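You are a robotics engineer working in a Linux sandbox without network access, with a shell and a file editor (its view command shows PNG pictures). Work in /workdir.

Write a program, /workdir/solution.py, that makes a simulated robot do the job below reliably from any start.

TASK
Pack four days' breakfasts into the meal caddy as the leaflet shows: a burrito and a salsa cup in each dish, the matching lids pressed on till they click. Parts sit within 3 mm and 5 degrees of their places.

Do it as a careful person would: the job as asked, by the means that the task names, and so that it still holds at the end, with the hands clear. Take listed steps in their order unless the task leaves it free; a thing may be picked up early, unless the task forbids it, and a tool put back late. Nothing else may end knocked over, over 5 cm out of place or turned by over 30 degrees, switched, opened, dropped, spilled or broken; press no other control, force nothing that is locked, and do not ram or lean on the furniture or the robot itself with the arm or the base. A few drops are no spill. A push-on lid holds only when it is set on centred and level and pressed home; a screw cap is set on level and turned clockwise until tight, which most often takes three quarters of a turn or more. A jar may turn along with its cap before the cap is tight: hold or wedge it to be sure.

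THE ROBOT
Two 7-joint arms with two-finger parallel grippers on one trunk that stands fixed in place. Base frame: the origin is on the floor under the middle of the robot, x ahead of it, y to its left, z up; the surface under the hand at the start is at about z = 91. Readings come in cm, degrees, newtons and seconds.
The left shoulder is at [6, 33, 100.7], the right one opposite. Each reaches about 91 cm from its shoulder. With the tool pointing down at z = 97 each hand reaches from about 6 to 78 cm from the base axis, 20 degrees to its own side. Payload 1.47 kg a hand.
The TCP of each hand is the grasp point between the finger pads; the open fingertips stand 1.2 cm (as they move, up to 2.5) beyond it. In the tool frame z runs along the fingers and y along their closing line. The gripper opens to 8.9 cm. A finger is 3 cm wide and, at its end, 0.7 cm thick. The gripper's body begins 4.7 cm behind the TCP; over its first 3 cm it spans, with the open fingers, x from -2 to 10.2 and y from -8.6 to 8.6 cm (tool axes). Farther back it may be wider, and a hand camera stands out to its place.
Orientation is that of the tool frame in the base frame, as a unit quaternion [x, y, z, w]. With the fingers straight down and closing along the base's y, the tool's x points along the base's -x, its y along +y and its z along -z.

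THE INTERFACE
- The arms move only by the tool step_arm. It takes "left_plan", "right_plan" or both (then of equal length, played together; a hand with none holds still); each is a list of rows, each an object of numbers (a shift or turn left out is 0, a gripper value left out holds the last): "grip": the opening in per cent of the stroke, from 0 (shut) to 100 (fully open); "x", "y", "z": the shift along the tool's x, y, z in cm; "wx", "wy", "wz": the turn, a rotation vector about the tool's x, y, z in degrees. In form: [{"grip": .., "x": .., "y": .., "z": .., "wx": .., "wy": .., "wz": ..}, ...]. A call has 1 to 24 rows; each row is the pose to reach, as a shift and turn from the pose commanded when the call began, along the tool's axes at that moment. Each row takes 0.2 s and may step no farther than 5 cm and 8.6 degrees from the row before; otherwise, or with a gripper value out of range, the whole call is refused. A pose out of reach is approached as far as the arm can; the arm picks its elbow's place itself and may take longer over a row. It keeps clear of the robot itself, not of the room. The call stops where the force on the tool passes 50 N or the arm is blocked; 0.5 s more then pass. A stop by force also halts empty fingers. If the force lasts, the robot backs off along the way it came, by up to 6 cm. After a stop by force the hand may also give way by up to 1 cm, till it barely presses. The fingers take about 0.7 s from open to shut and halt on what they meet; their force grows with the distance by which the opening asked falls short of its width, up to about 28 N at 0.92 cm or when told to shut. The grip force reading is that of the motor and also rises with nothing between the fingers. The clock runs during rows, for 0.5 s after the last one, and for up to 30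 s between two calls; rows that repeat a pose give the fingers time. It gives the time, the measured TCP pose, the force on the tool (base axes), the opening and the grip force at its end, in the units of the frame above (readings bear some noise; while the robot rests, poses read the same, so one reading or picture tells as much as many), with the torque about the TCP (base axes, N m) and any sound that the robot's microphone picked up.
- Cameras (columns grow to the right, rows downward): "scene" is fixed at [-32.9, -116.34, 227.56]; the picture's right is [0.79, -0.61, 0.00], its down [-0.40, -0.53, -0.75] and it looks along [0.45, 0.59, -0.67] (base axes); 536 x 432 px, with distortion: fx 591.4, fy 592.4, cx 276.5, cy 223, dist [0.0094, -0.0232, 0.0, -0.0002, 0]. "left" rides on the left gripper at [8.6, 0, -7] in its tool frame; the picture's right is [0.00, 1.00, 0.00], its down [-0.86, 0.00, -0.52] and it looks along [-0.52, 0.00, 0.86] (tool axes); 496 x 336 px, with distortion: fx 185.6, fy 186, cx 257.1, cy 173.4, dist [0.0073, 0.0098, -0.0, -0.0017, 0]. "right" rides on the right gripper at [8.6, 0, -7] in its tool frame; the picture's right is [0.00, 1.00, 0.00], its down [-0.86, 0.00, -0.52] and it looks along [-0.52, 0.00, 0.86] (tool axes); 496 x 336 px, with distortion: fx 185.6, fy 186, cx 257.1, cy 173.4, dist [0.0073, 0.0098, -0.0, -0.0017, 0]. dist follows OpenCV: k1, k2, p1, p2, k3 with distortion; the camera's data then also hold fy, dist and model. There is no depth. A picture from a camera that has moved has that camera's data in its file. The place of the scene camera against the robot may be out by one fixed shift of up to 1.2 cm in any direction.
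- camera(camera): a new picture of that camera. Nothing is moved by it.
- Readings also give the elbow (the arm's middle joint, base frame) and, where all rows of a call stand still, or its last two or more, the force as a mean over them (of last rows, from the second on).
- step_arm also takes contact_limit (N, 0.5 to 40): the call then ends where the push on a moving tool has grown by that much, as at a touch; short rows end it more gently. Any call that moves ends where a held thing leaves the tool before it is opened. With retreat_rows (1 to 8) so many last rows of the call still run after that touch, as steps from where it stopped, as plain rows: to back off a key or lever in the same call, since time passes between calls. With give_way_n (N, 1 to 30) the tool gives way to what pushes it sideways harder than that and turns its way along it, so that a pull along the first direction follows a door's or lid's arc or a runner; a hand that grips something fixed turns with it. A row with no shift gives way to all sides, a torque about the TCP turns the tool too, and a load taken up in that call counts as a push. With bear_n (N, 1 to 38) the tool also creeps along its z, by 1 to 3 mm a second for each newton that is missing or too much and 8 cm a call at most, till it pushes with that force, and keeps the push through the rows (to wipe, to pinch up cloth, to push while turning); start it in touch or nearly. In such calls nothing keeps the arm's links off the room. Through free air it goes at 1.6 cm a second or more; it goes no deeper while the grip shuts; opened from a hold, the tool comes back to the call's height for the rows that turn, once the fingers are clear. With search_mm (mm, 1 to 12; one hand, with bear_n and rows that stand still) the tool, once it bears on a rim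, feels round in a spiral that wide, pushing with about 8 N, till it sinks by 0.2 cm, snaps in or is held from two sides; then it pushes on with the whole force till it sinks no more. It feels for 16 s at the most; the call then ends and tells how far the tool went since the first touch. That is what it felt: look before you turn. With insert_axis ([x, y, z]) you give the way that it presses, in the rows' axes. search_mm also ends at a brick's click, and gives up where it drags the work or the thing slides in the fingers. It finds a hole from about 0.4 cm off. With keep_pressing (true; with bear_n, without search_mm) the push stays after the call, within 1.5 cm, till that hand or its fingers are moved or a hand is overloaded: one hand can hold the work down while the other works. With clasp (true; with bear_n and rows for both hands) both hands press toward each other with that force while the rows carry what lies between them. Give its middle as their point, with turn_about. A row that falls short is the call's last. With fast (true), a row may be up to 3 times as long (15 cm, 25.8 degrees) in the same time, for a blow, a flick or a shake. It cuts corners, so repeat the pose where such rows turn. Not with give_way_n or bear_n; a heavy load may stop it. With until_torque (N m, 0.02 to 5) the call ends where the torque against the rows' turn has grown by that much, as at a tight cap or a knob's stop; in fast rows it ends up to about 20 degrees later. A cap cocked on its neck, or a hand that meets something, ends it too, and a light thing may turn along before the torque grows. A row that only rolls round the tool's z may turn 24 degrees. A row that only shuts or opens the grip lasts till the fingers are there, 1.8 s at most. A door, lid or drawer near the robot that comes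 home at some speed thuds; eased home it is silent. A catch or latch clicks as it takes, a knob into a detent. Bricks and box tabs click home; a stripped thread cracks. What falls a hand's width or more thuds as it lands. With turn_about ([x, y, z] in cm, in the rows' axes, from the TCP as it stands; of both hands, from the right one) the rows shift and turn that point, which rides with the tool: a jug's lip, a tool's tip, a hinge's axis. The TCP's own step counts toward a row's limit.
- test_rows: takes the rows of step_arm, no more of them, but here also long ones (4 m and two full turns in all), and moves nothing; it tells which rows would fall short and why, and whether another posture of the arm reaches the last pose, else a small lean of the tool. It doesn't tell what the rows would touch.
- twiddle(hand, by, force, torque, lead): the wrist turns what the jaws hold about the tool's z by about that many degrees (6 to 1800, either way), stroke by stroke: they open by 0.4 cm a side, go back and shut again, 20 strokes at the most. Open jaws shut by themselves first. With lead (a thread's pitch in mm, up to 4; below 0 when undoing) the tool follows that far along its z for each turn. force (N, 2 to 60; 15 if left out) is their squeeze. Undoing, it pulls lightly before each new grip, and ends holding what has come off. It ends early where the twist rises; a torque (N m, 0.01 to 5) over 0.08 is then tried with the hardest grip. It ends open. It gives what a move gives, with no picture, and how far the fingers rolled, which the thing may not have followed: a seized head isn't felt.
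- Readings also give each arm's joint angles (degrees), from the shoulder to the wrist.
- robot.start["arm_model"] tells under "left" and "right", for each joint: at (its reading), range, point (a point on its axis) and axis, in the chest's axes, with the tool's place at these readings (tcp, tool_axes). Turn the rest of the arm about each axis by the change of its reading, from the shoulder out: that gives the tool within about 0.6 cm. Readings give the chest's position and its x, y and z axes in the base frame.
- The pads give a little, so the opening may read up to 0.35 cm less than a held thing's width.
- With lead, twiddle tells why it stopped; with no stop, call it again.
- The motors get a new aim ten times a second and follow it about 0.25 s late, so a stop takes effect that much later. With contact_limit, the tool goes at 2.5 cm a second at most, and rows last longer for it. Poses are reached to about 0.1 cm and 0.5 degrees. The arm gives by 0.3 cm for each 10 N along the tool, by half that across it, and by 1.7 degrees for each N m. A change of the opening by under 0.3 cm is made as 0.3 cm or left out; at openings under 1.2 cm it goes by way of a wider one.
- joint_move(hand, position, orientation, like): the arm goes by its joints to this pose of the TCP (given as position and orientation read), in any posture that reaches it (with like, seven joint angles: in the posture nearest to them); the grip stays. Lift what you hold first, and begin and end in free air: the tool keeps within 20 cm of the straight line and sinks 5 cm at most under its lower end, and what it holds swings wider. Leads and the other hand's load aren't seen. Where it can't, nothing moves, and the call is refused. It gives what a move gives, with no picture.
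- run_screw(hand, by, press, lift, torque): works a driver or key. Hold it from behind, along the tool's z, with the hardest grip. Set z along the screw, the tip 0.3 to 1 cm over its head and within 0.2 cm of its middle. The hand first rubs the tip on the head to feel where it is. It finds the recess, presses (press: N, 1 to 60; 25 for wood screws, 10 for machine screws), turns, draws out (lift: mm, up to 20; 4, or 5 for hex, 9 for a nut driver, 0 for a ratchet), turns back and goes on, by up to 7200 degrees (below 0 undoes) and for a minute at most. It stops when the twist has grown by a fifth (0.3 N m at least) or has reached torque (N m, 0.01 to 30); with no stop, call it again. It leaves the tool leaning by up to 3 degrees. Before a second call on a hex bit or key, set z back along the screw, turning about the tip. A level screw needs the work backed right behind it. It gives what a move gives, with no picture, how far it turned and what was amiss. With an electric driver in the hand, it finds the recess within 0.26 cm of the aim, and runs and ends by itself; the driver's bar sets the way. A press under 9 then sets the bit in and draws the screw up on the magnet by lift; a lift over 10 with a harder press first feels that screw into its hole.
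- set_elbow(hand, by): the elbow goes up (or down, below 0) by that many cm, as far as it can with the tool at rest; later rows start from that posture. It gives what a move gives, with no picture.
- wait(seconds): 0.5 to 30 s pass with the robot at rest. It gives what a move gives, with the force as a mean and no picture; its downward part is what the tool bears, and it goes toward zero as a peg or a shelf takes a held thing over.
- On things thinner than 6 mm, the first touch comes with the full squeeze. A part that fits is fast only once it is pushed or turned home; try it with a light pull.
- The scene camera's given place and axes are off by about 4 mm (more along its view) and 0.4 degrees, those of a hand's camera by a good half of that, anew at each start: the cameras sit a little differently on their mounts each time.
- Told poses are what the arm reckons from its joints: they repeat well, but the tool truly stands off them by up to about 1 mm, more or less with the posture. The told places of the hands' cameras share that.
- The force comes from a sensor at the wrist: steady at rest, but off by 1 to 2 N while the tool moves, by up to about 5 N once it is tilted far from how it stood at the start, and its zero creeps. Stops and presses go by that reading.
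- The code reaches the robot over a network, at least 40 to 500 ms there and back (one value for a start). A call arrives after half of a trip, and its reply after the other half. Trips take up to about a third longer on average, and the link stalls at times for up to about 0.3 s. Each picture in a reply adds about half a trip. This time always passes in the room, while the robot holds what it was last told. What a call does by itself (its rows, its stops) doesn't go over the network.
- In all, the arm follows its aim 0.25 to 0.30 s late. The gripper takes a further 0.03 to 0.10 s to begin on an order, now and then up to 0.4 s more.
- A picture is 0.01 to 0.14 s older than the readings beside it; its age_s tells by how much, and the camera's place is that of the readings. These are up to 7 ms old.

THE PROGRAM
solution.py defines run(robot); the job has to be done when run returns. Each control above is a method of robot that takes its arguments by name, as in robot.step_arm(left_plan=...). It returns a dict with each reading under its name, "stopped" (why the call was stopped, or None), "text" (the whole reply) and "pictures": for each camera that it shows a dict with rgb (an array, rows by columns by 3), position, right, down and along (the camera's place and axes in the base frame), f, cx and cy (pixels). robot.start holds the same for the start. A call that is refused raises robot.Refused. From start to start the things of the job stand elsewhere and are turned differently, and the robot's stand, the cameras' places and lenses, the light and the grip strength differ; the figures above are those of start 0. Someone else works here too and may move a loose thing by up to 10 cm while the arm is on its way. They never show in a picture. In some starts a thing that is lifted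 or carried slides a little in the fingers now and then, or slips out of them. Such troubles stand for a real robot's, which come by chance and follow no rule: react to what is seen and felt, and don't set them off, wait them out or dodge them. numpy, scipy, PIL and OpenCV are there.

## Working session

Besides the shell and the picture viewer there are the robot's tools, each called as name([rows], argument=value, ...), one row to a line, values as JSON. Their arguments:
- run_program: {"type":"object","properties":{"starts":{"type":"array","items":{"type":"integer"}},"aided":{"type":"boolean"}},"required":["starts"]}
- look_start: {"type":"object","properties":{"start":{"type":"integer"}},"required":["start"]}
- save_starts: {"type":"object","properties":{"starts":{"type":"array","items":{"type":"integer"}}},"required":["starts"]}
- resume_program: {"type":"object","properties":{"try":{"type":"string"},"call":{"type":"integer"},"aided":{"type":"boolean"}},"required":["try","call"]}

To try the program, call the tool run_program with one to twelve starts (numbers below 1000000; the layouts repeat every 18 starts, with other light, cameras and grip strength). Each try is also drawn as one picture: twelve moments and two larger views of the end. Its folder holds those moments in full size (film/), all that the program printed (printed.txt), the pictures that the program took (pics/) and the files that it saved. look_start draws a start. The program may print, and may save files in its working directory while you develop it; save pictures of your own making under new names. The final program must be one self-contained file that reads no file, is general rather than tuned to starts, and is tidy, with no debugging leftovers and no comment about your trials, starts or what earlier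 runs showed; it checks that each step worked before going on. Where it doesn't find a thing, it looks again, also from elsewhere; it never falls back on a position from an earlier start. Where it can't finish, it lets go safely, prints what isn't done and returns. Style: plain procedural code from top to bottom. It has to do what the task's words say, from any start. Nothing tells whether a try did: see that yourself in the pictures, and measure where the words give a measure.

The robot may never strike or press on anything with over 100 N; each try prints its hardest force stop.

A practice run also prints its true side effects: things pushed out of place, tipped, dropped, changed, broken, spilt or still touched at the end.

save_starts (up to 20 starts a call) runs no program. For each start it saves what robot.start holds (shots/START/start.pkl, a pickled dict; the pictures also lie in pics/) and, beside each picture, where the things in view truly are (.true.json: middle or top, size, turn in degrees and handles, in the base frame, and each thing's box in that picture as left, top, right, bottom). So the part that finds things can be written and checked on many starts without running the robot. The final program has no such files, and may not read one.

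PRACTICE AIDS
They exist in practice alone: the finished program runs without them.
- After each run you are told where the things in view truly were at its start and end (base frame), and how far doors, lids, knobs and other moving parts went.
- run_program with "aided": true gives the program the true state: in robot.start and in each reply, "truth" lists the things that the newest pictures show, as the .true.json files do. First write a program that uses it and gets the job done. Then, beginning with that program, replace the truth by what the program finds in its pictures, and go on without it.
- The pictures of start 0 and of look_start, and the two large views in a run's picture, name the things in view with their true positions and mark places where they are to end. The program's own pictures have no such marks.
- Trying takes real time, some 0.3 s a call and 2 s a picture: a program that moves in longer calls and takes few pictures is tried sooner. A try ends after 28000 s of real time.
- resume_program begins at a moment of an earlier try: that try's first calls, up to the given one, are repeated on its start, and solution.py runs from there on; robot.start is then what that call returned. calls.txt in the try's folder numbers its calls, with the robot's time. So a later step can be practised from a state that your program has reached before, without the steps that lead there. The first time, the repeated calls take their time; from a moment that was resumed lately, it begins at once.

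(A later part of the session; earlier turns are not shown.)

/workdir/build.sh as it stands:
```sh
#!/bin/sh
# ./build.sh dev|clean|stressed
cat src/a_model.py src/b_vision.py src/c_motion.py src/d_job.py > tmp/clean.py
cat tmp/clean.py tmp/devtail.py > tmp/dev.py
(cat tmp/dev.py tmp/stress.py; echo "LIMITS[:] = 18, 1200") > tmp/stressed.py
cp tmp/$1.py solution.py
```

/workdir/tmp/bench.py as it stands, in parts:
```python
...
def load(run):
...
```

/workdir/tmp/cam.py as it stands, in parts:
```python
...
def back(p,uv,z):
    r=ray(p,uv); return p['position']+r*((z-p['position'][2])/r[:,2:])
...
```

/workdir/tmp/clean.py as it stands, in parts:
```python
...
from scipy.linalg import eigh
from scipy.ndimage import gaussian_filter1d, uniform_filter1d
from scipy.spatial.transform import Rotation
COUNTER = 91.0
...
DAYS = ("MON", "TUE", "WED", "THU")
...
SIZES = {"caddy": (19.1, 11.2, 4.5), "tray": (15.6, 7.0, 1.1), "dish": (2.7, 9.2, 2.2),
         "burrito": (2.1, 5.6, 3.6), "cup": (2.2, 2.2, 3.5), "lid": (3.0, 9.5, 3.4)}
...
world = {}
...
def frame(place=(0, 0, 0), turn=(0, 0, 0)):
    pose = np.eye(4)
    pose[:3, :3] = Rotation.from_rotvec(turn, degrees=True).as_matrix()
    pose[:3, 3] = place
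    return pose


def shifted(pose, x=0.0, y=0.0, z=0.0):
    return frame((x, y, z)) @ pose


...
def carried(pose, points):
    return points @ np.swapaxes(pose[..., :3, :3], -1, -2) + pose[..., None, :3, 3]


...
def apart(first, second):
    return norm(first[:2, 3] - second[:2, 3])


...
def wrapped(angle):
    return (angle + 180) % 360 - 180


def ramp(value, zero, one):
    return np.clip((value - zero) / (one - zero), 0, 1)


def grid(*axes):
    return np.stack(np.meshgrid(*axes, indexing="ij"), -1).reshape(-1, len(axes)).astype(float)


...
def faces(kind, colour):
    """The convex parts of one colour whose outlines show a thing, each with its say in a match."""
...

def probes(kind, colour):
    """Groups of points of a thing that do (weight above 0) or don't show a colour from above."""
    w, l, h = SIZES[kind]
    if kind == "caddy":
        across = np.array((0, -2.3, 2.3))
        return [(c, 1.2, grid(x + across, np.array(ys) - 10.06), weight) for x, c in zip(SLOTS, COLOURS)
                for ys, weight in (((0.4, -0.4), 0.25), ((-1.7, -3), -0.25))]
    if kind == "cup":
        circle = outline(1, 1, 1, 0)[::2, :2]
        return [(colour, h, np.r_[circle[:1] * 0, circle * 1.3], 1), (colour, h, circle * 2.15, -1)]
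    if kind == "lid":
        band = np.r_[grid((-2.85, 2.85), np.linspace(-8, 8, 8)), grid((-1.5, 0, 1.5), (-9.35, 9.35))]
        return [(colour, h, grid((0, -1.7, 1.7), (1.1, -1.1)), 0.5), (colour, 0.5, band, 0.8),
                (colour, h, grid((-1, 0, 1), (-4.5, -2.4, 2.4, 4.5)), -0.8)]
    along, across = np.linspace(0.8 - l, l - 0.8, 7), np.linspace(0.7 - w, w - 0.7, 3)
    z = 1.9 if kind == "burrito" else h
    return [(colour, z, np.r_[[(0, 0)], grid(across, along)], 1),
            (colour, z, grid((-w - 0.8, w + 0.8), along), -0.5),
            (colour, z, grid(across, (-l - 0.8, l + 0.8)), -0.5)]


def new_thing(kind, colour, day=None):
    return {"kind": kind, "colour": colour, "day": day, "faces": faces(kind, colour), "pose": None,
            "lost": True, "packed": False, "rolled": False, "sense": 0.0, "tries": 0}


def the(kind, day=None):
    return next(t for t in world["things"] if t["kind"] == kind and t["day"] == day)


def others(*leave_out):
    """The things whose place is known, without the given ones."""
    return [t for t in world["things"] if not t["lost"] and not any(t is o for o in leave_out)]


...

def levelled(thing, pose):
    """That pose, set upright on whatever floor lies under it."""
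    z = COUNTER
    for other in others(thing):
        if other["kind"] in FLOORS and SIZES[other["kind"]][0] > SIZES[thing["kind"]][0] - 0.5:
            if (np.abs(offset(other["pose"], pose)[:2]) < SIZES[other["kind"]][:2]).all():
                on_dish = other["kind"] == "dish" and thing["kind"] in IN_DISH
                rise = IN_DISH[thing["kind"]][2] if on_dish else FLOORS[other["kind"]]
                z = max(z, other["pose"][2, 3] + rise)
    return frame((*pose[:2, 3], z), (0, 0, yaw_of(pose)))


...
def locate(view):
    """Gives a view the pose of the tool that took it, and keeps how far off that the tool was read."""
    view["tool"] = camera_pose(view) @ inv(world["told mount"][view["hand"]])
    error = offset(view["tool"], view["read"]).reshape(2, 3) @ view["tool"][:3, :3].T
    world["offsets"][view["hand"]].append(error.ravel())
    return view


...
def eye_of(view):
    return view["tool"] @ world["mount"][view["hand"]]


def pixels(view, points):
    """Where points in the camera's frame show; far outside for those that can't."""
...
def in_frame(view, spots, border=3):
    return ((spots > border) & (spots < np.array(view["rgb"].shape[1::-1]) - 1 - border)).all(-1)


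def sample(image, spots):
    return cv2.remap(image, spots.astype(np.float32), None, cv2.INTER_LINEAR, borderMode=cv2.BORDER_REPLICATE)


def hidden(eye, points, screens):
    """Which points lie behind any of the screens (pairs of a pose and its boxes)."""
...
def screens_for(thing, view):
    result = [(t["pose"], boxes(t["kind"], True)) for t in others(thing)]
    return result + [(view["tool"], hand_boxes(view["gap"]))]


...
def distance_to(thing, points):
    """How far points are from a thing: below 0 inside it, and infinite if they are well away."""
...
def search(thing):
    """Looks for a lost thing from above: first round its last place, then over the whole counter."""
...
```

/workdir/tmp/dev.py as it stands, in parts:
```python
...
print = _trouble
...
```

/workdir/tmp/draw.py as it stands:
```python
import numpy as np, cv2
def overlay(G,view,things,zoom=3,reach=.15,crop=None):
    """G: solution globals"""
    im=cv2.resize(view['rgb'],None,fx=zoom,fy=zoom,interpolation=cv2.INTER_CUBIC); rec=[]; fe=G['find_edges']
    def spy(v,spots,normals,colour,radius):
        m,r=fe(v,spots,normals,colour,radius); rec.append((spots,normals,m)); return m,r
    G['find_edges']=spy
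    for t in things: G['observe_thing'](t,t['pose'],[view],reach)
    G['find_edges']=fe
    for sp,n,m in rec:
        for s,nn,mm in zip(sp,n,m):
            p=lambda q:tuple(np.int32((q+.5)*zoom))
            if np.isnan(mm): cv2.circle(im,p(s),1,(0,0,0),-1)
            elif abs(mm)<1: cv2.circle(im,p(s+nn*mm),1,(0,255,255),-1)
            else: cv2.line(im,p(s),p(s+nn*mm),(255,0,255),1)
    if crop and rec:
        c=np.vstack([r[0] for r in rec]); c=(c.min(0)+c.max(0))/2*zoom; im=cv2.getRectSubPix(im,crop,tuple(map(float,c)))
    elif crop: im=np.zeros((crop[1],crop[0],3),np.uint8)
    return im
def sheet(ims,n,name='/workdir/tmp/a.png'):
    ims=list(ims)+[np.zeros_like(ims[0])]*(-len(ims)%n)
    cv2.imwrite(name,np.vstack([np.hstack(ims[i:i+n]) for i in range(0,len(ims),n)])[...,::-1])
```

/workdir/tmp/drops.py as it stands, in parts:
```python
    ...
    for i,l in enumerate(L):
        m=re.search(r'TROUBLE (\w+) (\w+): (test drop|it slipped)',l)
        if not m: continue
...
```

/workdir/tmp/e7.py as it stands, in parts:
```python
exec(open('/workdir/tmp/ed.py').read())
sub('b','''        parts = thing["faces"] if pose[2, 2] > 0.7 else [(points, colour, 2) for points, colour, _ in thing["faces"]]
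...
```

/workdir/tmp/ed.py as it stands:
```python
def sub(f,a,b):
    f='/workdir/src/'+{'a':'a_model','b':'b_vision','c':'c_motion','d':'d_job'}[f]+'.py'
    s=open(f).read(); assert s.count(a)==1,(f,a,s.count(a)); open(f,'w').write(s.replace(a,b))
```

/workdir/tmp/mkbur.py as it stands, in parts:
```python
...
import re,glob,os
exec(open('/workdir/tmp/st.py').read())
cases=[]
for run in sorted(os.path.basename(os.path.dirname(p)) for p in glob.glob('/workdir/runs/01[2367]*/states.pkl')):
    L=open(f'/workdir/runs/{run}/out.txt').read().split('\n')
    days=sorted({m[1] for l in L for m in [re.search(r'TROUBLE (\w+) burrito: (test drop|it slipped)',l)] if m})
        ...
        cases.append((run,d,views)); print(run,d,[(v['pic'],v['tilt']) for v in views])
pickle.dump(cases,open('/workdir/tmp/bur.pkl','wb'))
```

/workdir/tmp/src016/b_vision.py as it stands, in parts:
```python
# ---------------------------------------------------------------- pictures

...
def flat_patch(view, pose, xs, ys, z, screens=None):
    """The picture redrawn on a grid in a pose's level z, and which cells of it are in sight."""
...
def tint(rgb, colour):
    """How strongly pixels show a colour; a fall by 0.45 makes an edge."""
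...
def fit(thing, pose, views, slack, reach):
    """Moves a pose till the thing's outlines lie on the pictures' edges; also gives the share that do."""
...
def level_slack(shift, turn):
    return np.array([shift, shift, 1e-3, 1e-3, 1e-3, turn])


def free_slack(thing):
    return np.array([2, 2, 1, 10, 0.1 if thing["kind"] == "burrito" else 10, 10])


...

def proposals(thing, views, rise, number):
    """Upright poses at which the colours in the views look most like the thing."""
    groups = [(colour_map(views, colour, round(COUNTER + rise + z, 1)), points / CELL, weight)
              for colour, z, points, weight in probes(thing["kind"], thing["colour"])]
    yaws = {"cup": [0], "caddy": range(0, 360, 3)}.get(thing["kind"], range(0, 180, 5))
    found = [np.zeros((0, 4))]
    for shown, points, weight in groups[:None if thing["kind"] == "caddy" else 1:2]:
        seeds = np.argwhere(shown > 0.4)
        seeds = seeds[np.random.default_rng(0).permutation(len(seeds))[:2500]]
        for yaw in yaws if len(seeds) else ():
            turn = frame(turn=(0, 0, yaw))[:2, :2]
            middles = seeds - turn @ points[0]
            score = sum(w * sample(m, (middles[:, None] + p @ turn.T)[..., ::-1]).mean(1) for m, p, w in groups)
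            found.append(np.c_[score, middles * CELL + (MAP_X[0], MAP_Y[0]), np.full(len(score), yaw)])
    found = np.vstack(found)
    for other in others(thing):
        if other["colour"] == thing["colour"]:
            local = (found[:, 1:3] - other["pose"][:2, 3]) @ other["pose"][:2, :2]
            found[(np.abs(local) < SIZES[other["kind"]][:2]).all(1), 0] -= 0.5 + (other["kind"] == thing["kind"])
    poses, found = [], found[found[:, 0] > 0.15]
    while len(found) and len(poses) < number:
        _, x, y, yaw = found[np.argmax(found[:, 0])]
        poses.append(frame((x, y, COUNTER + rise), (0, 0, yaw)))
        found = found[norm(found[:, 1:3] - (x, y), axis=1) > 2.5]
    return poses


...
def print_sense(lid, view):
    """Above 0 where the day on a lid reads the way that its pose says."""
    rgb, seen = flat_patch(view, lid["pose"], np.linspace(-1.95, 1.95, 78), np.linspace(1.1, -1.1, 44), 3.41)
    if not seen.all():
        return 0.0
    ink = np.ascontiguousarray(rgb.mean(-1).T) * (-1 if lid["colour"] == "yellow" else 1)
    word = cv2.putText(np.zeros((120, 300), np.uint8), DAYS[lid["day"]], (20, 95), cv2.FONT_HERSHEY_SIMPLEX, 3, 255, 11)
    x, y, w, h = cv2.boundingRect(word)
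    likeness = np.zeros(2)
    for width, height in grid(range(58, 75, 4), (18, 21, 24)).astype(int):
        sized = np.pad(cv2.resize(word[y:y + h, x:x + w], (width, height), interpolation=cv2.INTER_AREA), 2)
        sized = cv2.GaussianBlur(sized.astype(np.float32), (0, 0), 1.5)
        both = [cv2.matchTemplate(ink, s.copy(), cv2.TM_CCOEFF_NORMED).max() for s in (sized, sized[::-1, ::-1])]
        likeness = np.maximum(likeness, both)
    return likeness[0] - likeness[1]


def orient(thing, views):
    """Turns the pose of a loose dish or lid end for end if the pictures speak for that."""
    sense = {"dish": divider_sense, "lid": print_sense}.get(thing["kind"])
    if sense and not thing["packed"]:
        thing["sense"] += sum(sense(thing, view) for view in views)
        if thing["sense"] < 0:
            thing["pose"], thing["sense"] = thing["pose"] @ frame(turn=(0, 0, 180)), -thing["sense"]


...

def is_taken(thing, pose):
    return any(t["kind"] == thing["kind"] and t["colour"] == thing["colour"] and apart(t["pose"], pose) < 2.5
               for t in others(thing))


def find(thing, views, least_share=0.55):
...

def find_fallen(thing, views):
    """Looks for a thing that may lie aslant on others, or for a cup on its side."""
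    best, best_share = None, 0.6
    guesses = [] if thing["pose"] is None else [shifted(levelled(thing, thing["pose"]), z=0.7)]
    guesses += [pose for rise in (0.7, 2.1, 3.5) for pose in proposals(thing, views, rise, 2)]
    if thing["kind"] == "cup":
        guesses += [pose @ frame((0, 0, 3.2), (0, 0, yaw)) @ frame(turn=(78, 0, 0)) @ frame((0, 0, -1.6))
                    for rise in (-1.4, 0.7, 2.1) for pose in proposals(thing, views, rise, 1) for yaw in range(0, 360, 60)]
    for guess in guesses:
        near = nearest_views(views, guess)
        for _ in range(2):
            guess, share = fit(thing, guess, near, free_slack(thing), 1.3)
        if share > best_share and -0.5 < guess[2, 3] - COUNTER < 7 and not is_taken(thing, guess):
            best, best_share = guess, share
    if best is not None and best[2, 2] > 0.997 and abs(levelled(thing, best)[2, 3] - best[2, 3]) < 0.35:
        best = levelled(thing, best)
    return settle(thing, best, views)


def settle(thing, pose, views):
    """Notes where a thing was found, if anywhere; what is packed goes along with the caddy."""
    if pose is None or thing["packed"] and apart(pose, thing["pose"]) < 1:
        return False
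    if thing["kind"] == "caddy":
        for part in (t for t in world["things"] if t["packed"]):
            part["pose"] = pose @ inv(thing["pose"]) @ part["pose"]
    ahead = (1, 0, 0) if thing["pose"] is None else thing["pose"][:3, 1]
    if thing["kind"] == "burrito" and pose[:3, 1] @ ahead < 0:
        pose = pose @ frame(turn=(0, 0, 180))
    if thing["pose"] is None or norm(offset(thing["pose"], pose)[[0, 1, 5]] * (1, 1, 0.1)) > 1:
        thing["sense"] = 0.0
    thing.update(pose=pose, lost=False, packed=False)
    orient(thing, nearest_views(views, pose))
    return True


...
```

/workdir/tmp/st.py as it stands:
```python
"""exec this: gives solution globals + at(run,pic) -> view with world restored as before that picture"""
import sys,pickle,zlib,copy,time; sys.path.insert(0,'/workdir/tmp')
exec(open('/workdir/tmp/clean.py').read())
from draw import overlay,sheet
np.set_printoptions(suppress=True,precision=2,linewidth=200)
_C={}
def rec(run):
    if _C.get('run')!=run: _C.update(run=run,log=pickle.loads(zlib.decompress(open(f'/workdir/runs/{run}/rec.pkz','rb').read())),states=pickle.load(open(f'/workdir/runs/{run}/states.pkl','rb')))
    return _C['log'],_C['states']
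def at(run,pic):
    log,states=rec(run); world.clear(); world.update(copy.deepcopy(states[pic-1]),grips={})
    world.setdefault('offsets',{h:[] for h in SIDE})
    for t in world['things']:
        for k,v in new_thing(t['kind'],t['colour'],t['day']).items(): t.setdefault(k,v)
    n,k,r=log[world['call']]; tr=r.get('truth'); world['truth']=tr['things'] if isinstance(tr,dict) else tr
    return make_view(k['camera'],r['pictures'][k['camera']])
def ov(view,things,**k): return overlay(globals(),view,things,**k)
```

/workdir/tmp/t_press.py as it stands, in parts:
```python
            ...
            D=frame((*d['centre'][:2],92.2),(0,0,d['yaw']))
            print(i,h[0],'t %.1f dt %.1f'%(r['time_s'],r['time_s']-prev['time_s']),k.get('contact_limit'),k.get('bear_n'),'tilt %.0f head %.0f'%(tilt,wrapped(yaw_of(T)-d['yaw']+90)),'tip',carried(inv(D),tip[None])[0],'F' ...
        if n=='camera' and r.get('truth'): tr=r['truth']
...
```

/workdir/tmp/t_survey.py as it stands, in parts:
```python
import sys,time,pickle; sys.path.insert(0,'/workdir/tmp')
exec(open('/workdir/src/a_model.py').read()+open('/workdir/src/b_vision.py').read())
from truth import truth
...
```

View /workdir/tmp/a.png

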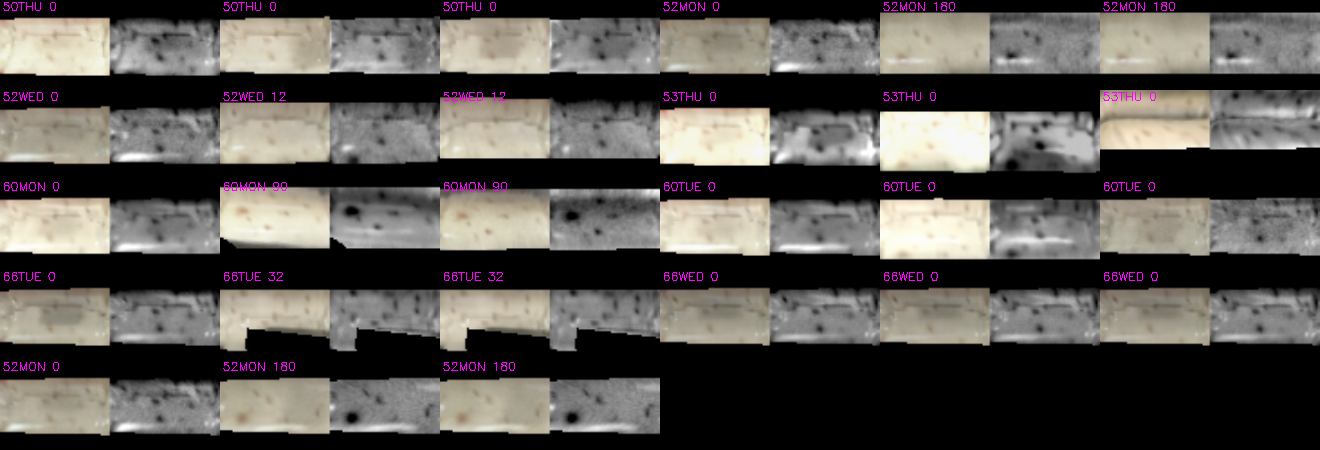

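```bash
cd /workdir && cat > tmp/mkbur2.py <<'E'
"""add earlier views (before the drop) as reference material"""
exec(open('/workdir/tmp/st.py').read())
cases=pickle.load(open('/workdir/tmp/bur.pkl','rb')); out=[]; refs={}
for run,d,views in cases:
    first=min(v[0]['pic'] for r,_,v in cases if r==run)
    if run not in refs:
        log,states=rec(run); refs[run]=[]
        for pic in range(1,first+1):
            v=at(run,pic); s=states[max(pic,6)]
            if pic<7:
                world['told mount']=s['told mount']; locate(v)
            if pic<7 or not s['held']: refs[run].append(dict(pic=pic,view=v,things=s['things'],mount=s['mount']))
pickle.dump(refs,open('/workdir/tmp/burref.pkl','wb'))
E
python3 tmp/mkbur2.py; cat > tmp/t5.py <<'E'
exec(open('/workdir/tmp/st.py').read())
from scipy.ndimage import gaussian_filter, median_filter
cases=pickle.load(open('/workdir/tmp/bur.pkl','rb')); refs=pickle.load(open('/workdir/tmp/burref.pkl','rb'))
MIX=eval(sys.argv[1]); NEAR=float(sys.argv[2])
def skin(t,view):
    angle,y=grid(np.radians(np.arange(0,360,4)),np.linspace(-4,4,57)).T; n=np.c_[np.sin(angle),0*y,np.cos(angle)]
    p=carried(t['pose'],n*(2.05,0,1.85)+np.outer(y,(0,1,0))+(0,0,1.8)); eye=eye_of(view)
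    ray=eye[:3,3]-p; spots=pixels(view,carried(inv(eye),p))
    w=ramp(((n@t['pose'][:3,:3].T)*ray).sum(1)/norm(ray,axis=1),.3,.6)*in_frame(view,spots)*~hidden(eye,p,screens_for(t,view))*(15/norm(ray,axis=1))**2
    s=np.log(sample(view['image'],spots.reshape(90,57,2))+5)@MIX
    s=np.clip(s-median_filter(s,(1,13)),-.01,.05); s=s-s.mean(1,keepdims=True)
    return s,w.reshape(90,57)
ims=[];R={}
for run,rs in refs.items():
    tot=cnt=0
    for c in rs:
        world.update(things=c['things'],mount=c['mount'])
        for t in others():
            if t['kind']=='burrito' and apart(t['pose'],c['view']['tool'])<NEAR: s,w=skin(t,c['view']); tot=tot+s*w; cnt=cnt+w
    R[run]=tot/(cnt+.05),np.minimum(cnt,1); ims.append(cv2.resize(np.dstack([np.clip(128-np.roll(R[run][0],45,0)*4000,0,255)]*3).astype(np.uint8),None,fx=2,fy=2))
sheet(ims,11)
for run,d,views in cases:
    row=[]
    for c in views[1:]:
        world.update(things=c['things'],mount=c['mount']); s,w=skin(the('burrito',c['day']),c['view']); w=w/(w.max()+1e-9); a,u=R[run]; sc=[]
        for sense in (1,-1):
            for k in range(-45,45):
                for j in range(-3,4):
                    b,v=(np.roll(x[::sense,::sense],(k,j),(0,1)) for x in (a,u)); m=v*w
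                    sc.append(((m*b*s).sum()/np.sqrt((m*b*b).sum()*(m*s*s).sum()+1e-9)*np.sqrt(m.sum()/w.sum()),4*k,sense))
        best=max(sc); second=max(x for x in sc if abs(wrapped(x[1]-best[1]))>20 or x[2]!=best[2])
        row.append('%d>%d%s %.2f/%.2f'%(c['tilt'],best[1],'f'*(best[2]<0),best[0],second[0]))
    print(run[1:3],run[-2:],d,' | '.join(row).replace('0.','.'))
E
python3 tmp/t5.py "(.5,0,-1)" 40
```

```text
12 50 THU 0>0 .70/.23 | 0>0 .67/.21 | 0>0 .69/.23 | 0>0 .67/.27
13 52 MON 180>-40 .19/.17
13 52 WED 12>-12 .57/.21 | 12>-8 .54/.23 | 12>-8 .50/.20 | 12>-16 .51/.22 | 12>-8 .55/.23 | 0>0 .59/.22 | 0>0 .57/.19
13 53 THU 0>0 .71/.21 | 0>-24 .23/.22
13 60 MON 90>-92 .70/.19 | 90>-84 .66/.21 | 90>-80 .64/.18 | 90>-80 .63/.19 | 90>-84 .68/.20 | 90>-80 .63/.19 | 90>-84 .65/.17
13 60 TUE 0>4 .75/.23 | 0>4 .62/.24 | 0>4 .64/.24
13 66 TUE 32>28 .61/.24
13 66 WED 
16 52 MON 180>-36 .22/.20
16 52 WED 55>-56 .48/.18 | 55>-56 .54/.18 | 55>-48 .45/.15 | 55>-52 .46/.23 | 64>-60 .47/.20 | 64>-60 .42/.17 | 64>-64 .37/.17 | 64>-64 .46/.17 | 64>-64 .47/.16 | 64>-60 .50/.23
16 53 TUE 180>-36 .30/.19 | 180>-36 .25/.25 | 180>-40 .33/.21
16 60 WED 0>8 .63/.22 | 0>4 .69/.23 | 0>4 .67/.22 | 0>4 .62/.23 | 0>4 .63/.25
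16 66 TUE 116>-88 .25/.20 | 116>-92 .32/.19 | 180>-32 .27/.22
16 66 WED 0>8 .75/.25 | 0>8 .73/.26 | 0>4 .67/.28 | 0>4 .76/.27
17 63 WED 67>76 .51/.24 | 67>76 .48/.26 | 68>76 .32/.26 | 68>-72f .27/.25 | 86>100 .28/.25
17 71 MON 0>4 .74/.34 | 0>4 .69/.35 | 0>8 .72/.34 | 0>8 .68/.33 | 0>0 .68/.30
```

View /workdir/tmp/a.png

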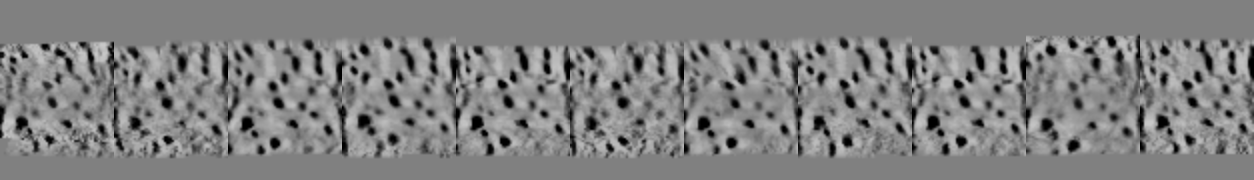

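```bash
cd /workdir && cp -r src tmp/src017 && cat > tmp/e1.py <<'E'
exec(open('/workdir/tmp/ed.py').read())
# ---- model
sub('a','''def probes(kind, colour):
    """Groups of points of a thing that do (weight above 0) or don't show a colour from above."""
    w, l, h = SIZES[kind]
''','''def probes(kind, colour, edge_on):
    """Groups of points of a thing that do (weight above 0) or don't show a colour from above."""
    w, l, h = SIZES[kind]
    if edge_on:
        along = np.linspace(0.8 - l, l - 0.8, 11)
        return [(colour, h, np.r_[[(0, 0)], grid([0], along)], 1.2), (colour, h, grid((-2, 2), along), -0.5),
                (colour, h, grid([0], (-l - 0.8, l + 0.8)), -0.2)]
''')
sub('a','''"packed": False, "rolled": False, "sense": 0.0, "tries": 0}''','''"packed": False, "dropped": False, "sense": 0.0, "tries": 0, "mishaps": 0}''')
sub('a','''def levelled(thing, pose):''','''def about_middle(kind, turn):
    middle = frame((0, 0, SIZES[kind][2] / 2))
    return middle @ frame(turn=turn) @ inv(middle)


def roll_of(kind, pose):
    """How far a part lies rolled about its length, to the nearest way in which it can be gripped."""
    if kind == "cup":
        return 180 if pose[2, 2] < -0.3 else 0
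    step = 30 if kind == "burrito" else 90
    return step * round(np.degrees(np.arctan2(-pose[2, 0], pose[2, 2])) / step)


def levelled(thing, pose):''')
# ---- vision
sub('b','''def proposals(thing, views, rise, number):
    """Upright poses at which the colours in the views look most like the thing."""''','''def proposals(thing, views, rise, number, edge_on=False):
    """Upright poses at which the colours in the views look most like the thing, or like its long edge."""''')
sub('b','''probes(thing["kind"], thing["colour"])]''','''probes(thing["kind"], thing["colour"], edge_on)]''')
sub('b','''    if not seen.all():
        return 0.0
    ink''','''    if not seen.all() or lid["pose"][2, 2] < 0.7:
        return 0.0
    ink''')
sub('b','''def orient(thing, views):
    """Turns the pose of a loose dish or lid end for end if the pictures speak for that."""
''','''def skin(burrito, view):
    """A map of the brown spots round and along a burrito, weighted by how well they show, and the weights."""
    angle, y = grid(np.radians(np.arange(0, 360, 4)), np.linspace(-4, 4, 57)).T
    outward, eye = np.c_[np.sin(angle), 0 * y, np.cos(angle)], eye_of(view)
    points = carried(burrito["pose"], outward * (2.05, 0, 1.85) + np.outer(y, (0, 1, 0)) + (0, 0, 1.8))
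    rays, spots = (eye[:3, 3] - points) @ burrito["pose"][:3, :3], pixels(view, carried(inv(eye), points))
    weights = ramp((outward * rays).sum(1) / norm(rays, axis=1), 0.3, 0.6) * (15 / norm(rays, axis=1)) ** 2
    weights *= in_frame(view, spots) & ~hidden(eye, points, screens_for(burrito, view))
    brown = np.log(sample(view["image"], spots.reshape(90, 57, 2)) + 5) @ (0.5, 0, -1)
    brown = np.clip(brown - median_filter(brown, (1, 13)), -0.01, 0.05)
    return np.array([brown - brown.mean(1, keepdims=True), np.ones((90, 57))]) * weights.reshape(90, 57)


def find_roll(burrito, views):
    """Rolls a burrito's pose till its spots fall on those seen before; if none do, it lies on its back."""
    burrito["pose"] = burrito["pose"] @ about_middle("burrito", (0, -roll_of("burrito", burrito["pose"]), 0))
    total, weights = sum(skin(burrito, view) for view in views)
    shown, weights = total / (weights + 1e-6), weights / (weights.sum() + 1e-6)
    known = np.array([world["skin"][0] / (world["skin"][1] + 0.05), np.minimum(world["skin"][1], 1)])
    best = (0.42, 180, 1)
    for way, roll, slip in grid((1, -1), range(-120, 121, 4), range(-3, 4)).astype(int):
        marks, sure = np.roll(known[:, ::way, ::way], (roll // 4, slip), (1, 2))
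        both = sure * weights
        powers = (both * marks ** 2).sum() * (both * shown ** 2).sum() + 1e-18
        best = max(best, ((both * marks * shown).sum() * np.sqrt(both.sum() / powers) + abs(roll) / 600, roll, way))
    roll = about_middle("burrito", (0, 30 * round(best[1] / 32), 0))
    burrito["pose"] = burrito["pose"] @ roll @ frame(turn=(0, 0, 90 - 90 * best[2]))


def orient(thing, views):
    """Turns the pose of a loose part end for end, or rolls that of a burrito, as the pictures have it."""
    if thing["kind"] == "burrito" and thing["dropped"]:
        find_roll(thing, views)
    elif thing["kind"] == "burrito":
        world["skin"] += sum(skin(thing, view) for view in views)
''')
sub('a','gaussian_filter1d, uniform','gaussian_filter1d, median_filter, uniform')
sub('b','''def is_taken(thing, pose):
    return any(t["kind"] == thing["kind"] and t["colour"] == thing["colour"] and apart(t["pose"], pose) < 2.5
               for t in others(thing))
''','''def is_taken(thing, pose):
    """Whether a burrito or cup in this pose would be where another one already is."""
    solid, middle = ("burrito", "cup"), carried(pose, grid([0], [0], (0.8, 1.8, 2.8)))
    return thing["kind"] in solid and any(distance_to(t, middle).min() < 0.5 for t in others(thing) if t["kind"] in solid)
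''')
old=open('/workdir/src/b_vision.py').read()
a=old.index('def find_fallen'); b=old.index('def settle')
sub('b',old[a:b],'''def fallen_guesses(thing, views):
    """Poses to try for a fallen part: upright on whatever it may lie, then on its side and on its back."""
    kind, (w, _, h) = thing["kind"], SIZES[thing["kind"]]
    guesses = [] if thing["pose"] is None else [shifted(levelled(thing, thing["pose"]), z=0.7), thing["pose"]]
    guesses += [pose for rise in (0.4, 2.1, 3.5) for pose in proposals(thing, views, rise, 2)]
    if kind == "cup":
        turns = [(78, yaw) for yaw in range(0, 360, 60)] + [(135, yaw) for yaw in range(0, 360, 90)] + [(180, 0)]
        guesses += [pose @ frame((0, 0, 1.4), (0, 0, yaw)) @ about_middle(kind, (tilt, 0, 0))
                    for rise in (-1.4, 0.4, 2.1) for pose in proposals(thing, views, rise, 1) for tilt, yaw in turns]
    elif kind != "burrito":
        guesses += [pose @ frame((0, 0, h), (0, side * roll, 0)) @ frame((side * w, 0, -0.4 if kind == "lid" else -1.1))
                    for rise in (0.4, 2.1, 5) for pose in proposals(thing, views, rise, 2, True)
                    for side, roll in grid((1, -1), (45, 90, 135, 175))]
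    return guesses


def likelihood(thing, pose, views):
    """What speaks for a pose beside its outlines: that it is upright, or that a lid's label shows there."""
    if thing["kind"] != "lid":
        return 0.05 * pose[2, 2]
    patches = [flat_patch(view, pose, (-1.2, 0, 1.2), (-1.1, 1.1), 3.38) for view in views]
    return 0.3 * np.mean([ramp(tint(rgb, thing["colour"]), 0.1, 0.7) * seen for rgb, seen in patches]) - 0.15


def find_fallen(thing, views):
    """Looks for a part that may lie any way round, or aslant on others."""
    best, best_score = None, 0.65
    for guess in fallen_guesses(thing, views):
        pose, share = fit(thing, guess, views, free_slack(thing), 1.3)
        if share > 0.12:
            pose, share = fit(thing, pose, views, free_slack(thing), 1.3)
        lowest = carried(pose, np.vstack([face[0] for face in thing["faces"]]))[:, 2].min() - COUNTER
        score = share + likelihood(thing, pose, views)
        if score > best_score and -0.5 < lowest < 7 and not is_taken(thing, pose):
            best, best_score = pose, score
    if best is not None and best[2, 2] > 0.97:
        pose, share = fit(thing, levelled(thing, best), views, level_slack(1, 5), 0.6)
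        if share + likelihood(thing, pose, views) > best_score - 0.07:
            best = pose
    return settle(thing, best, views)


''')
E
python3 tmp/e1.py; ./build.sh dev; cat > tmp/mkfall.py <<'E'
"""collect the search views after each drop (or tip-over) -> tmp/fall.pkl (appends new runs)"""
import re,glob,os
exec(open('/workdir/tmp/st.py').read())
F='/workdir/tmp/fall.pkl'; cases=pickle.load(open(F,'rb')) if os.path.exists(F) else []; have={c['run'] for c in cases}
for run in sorted(os.path.basename(os.path.dirname(p)) for p in glob.glob('/workdir/runs/0*/states.pkl')):
    if run in have or run<'010' or run[:3] in('011','014','015'): continue
    L=open(f'/workdir/runs/{run}/out.txt').read().split('\n')
    for i,l in enumerate(L):
        m=re.search(r'TROUBLE (\w+) (\w+): (test drop|it slipped)',l) or re.search(r'(?:TIPPED|SLIDE) (\w+) (\w+)',l)
        if not m: continue
        pics=[]
        for q in L[i+1:]:
            if re.search('PLAN|WAYOUT|TROUBLE|SLIDE',q): break
            if ' pic ' in q: pics.append(int(q.split()[2]))
        if len(pics)<2: continue
        views=[at(run,p) for p in pics[:3]][::-1][::-1]; truth=world['truth']; at(run,pics[0]); w={k:world[k] for k in ('things','mount','leaflet','counter','skin','offsets','reading') if k in world}
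        w['reading']={k:v for k,v in w['reading'].items() if k!='pictures'}
        t=the(m[2],DAYS.index(m[1])); col={'lime':'green'}.get(t['colour'],t['colour'])
        c=[x for x in truth+world['truth'] if x['name'].endswith(m[2]) and (m[2]=='burrito' or x['name'].startswith(col)) and not any(o['kind']==m[2] and norm(o['pose'][:3,3]+(0,0,SIZES[m[2]][2]/2)-x['centre'])<1.5 for o in others(t))]
        cases.append(dict(run=run,pic=pics[0],kind=m[2],day=t['day'],world=w,views=views,true=c[0] if c else None))
pickle.dump(cases,open(F,'wb')); print(len(cases))
E
cat > tmp/t6.py <<'E'
"""bench find_fallen: t6.py [filter-regex] [-v]"""
import re
exec(open('/workdir/tmp/st.py').read())
ims=[]
for c in pickle.load(open('/workdir/tmp/fall.pkl','rb')):
    tag='%s/%s:%d %s'%(c['run'][1:3],c['run'][9:],c['pic'],c['kind'])
    if len(sys.argv)>1 and not re.search(sys.argv[1],tag): continue
    world.clear(); world.update(c['world'],grips={}); has='skin' in world; world.setdefault('skin',np.zeros((2,90,57)))
    for t in world['things']: t['faces']=faces(t['kind'],t['colour'])
    t=the(c['kind'],c['day']); t['dropped']=has or c['kind']!='burrito'; t0=time.time()
    for n in range(2,len(c['views'])+1):
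        ok=find_fallen(t,c['views'][:n])
        if ok: break
    x=c['true']; mid=carried(t['pose'],np.array([[0,0,SIZES[c['kind']][2]/2]]))[0]; V=c['views'][:n]; tilt=np.degrees(np.arccos(np.clip(t['pose'][2,2],-1,1)))
    bad=not ok or x and (norm(mid-x['centre'])>.6 or abs(tilt-x['tilt'])>17 and t['dropped'])
    if bad or '-v' in sys.argv: print('BAD' if bad else 'ok ',tag,n,ok,'tilt %.0f'%tilt,x and (x['tilt'],(mid-x['centre']).round(1).tolist()),'%.2f%+.2f %.0fs'%(fit(t,t['pose'],V,free_slack(t)/100,.19)[1],likelihood(t,t['pose'],V),time.time()-t0),flush=True)
    if bad or not x: ims.append(cv2.putText(ov(V[-1],[t],zoom=1.5,crop=(260,320)),tag,(2,14),0,.5,(255,0,255),1))
if ims: sheet(ims,min(5,len(ims)))
E
python3 tmp/mkfall.py; python3 tmp/t6.py . -v
```

```text
36
ok  12/50:42 burrito 2 True tilt 0 (0, [-0.2, -0.1, 0.0]) 0.94+0.05 1s
ok  13/52:17 dish 2 True tilt 3 (0, [-0.2, -0.1, -0.0]) 0.97+0.05 4s
ok  13/52:37 burrito 2 True tilt 0 (12, [-0.1, -0.2, 0.1]) 0.68+0.05 1s
ok  13/53:21 dish 2 True tilt 0 (0, [-0.0, -0.0, 0.0]) 0.97+0.05 4s
ok  13/60:12 dish 2 True tilt 0 (0, [-0.0, -0.1, 0.0]) 0.97+0.05 3s
ok  13/60:24 dish 2 True tilt 3 (0, [-0.0, -0.0, -0.0]) 0.97+0.05 4s
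ok  13/60:91 cup 2 True tilt 1 (0, [-0.0, 0.0, -0.0]) 0.98+0.05 2s
BAD 13/60:104 cup 3 False tilt 0 (78, [0.0, -2.3, 4.8]) 0.00+0.05 2s
ok  13/66:22 dish 2 True tilt 0 (0, [0.0, -0.0, -0.0]) 0.97+0.05 3s
BAD 13/66:37 burrito 3 False tilt 0 (0, [0.4, -4.3, 2.6]) 0.03+0.05 1s
ok  16/52:20 dish 2 True tilt 1 (0, [-0.1, -0.1, -0.0]) 0.97+0.05 3s
ok  16/52:45 burrito 2 True tilt 1 (59, [-0.1, -0.3, -0.3]) 0.60+0.05 1s
ok  16/52:47 burrito 2 True tilt 3 (55, [-0.1, -0.4, -0.2]) 0.72+0.05 1s
ok  16/52:97 lid 2 True tilt 173 (171, [-0.2, 0.2, 0.3]) 0.89+0.15 4s
ok  16/53:13 dish 2 True tilt 1 (0, [-0.0, 0.1, -0.0]) 0.97+0.05 3s
ok  16/53:44 burrito 2 True tilt 0 None 0.61+0.05 1s
ok  16/53:57 cup 2 True tilt 57 (54, [-0.1, -0.1, -0.0]) 0.87+0.03 2s
ok  16/53:78 lid 2 True tilt 95 (96, [-0.1, -0.1, -0.1]) 0.92+0.15 4s
ok  16/53:116 lid 2 True tilt 177 (177, [-0.2, -0.1, 0.1]) 0.93+0.15 4s
ok  16/53:155 lid 2 True tilt 34 (33, [-0.1, -0.2, -0.0]) 0.98+0.15 4s
ok  16/53:165 lid 2 True tilt 13 (13, [-0.2, -0.1, 0.0]) 0.98+0.15 3s
ok  16/60:23 dish 2 True tilt 3 (0, [-0.0, 0.0, -0.0]) 0.97+0.05 4s
ok  16/60:73 cup 2 True tilt 1 (0, [-0.0, 0.1, 0.0]) 0.98+0.05 2s
ok  16/60:85 cup 3 True tilt 0 (0, [-0.0, 0.1, 0.1]) 0.71+0.05 5s
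ok  16/66:50 burrito 3 True tilt 1 (11, [-0.1, -0.1, 0.0]) 0.61+0.05 2s
ok  16/66:66 cup 2 True tilt 127 (128, [-0.1, 0.0, -0.0]) 0.77-0.03 2s
ok  16/66:71 cup 2 True tilt 135 (138, [-0.1, 0.1, 0.1]) 0.82-0.04 2s
ok  16/66:77 cup 2 True tilt 79 (78, [0.0, -0.0, -0.2]) 0.91+0.01 2s
ok  16/66:79 cup 2 True tilt 92 (78, [0.1, 0.0, -0.1]) 0.84-0.00 2s
ok  16/66:113 lid 2 True tilt 80 (80, [-0.0, 0.0, -0.0]) 0.87+0.15 5s
ok  17/55:9 dish 2 True tilt 11 (11, [-0.1, -0.0, -0.0]) 0.94+0.05 3s
ok  17/59:13 dish 2 True tilt 3 (0, [-0.2, -0.1, 0.0]) 0.97+0.05 4s
ok  17/63:42 burrito 2 True tilt 2 (56, [0.0, -0.0, -0.1]) 0.91+0.05 1s
ok  17/63:44 burrito 2 True tilt 5 (67, [0.0, -0.1, -0.3]) 0.70+0.05 1s
ok  17/63:51 burrito 2 True tilt 14 (68, [0.1, -0.1, -0.5]) 0.85+0.05 1s
ok  17/65:51 cup 2 True tilt 179 (180, [-0.0, 0.1, 0.0]) 0.80-0.05 2s
```

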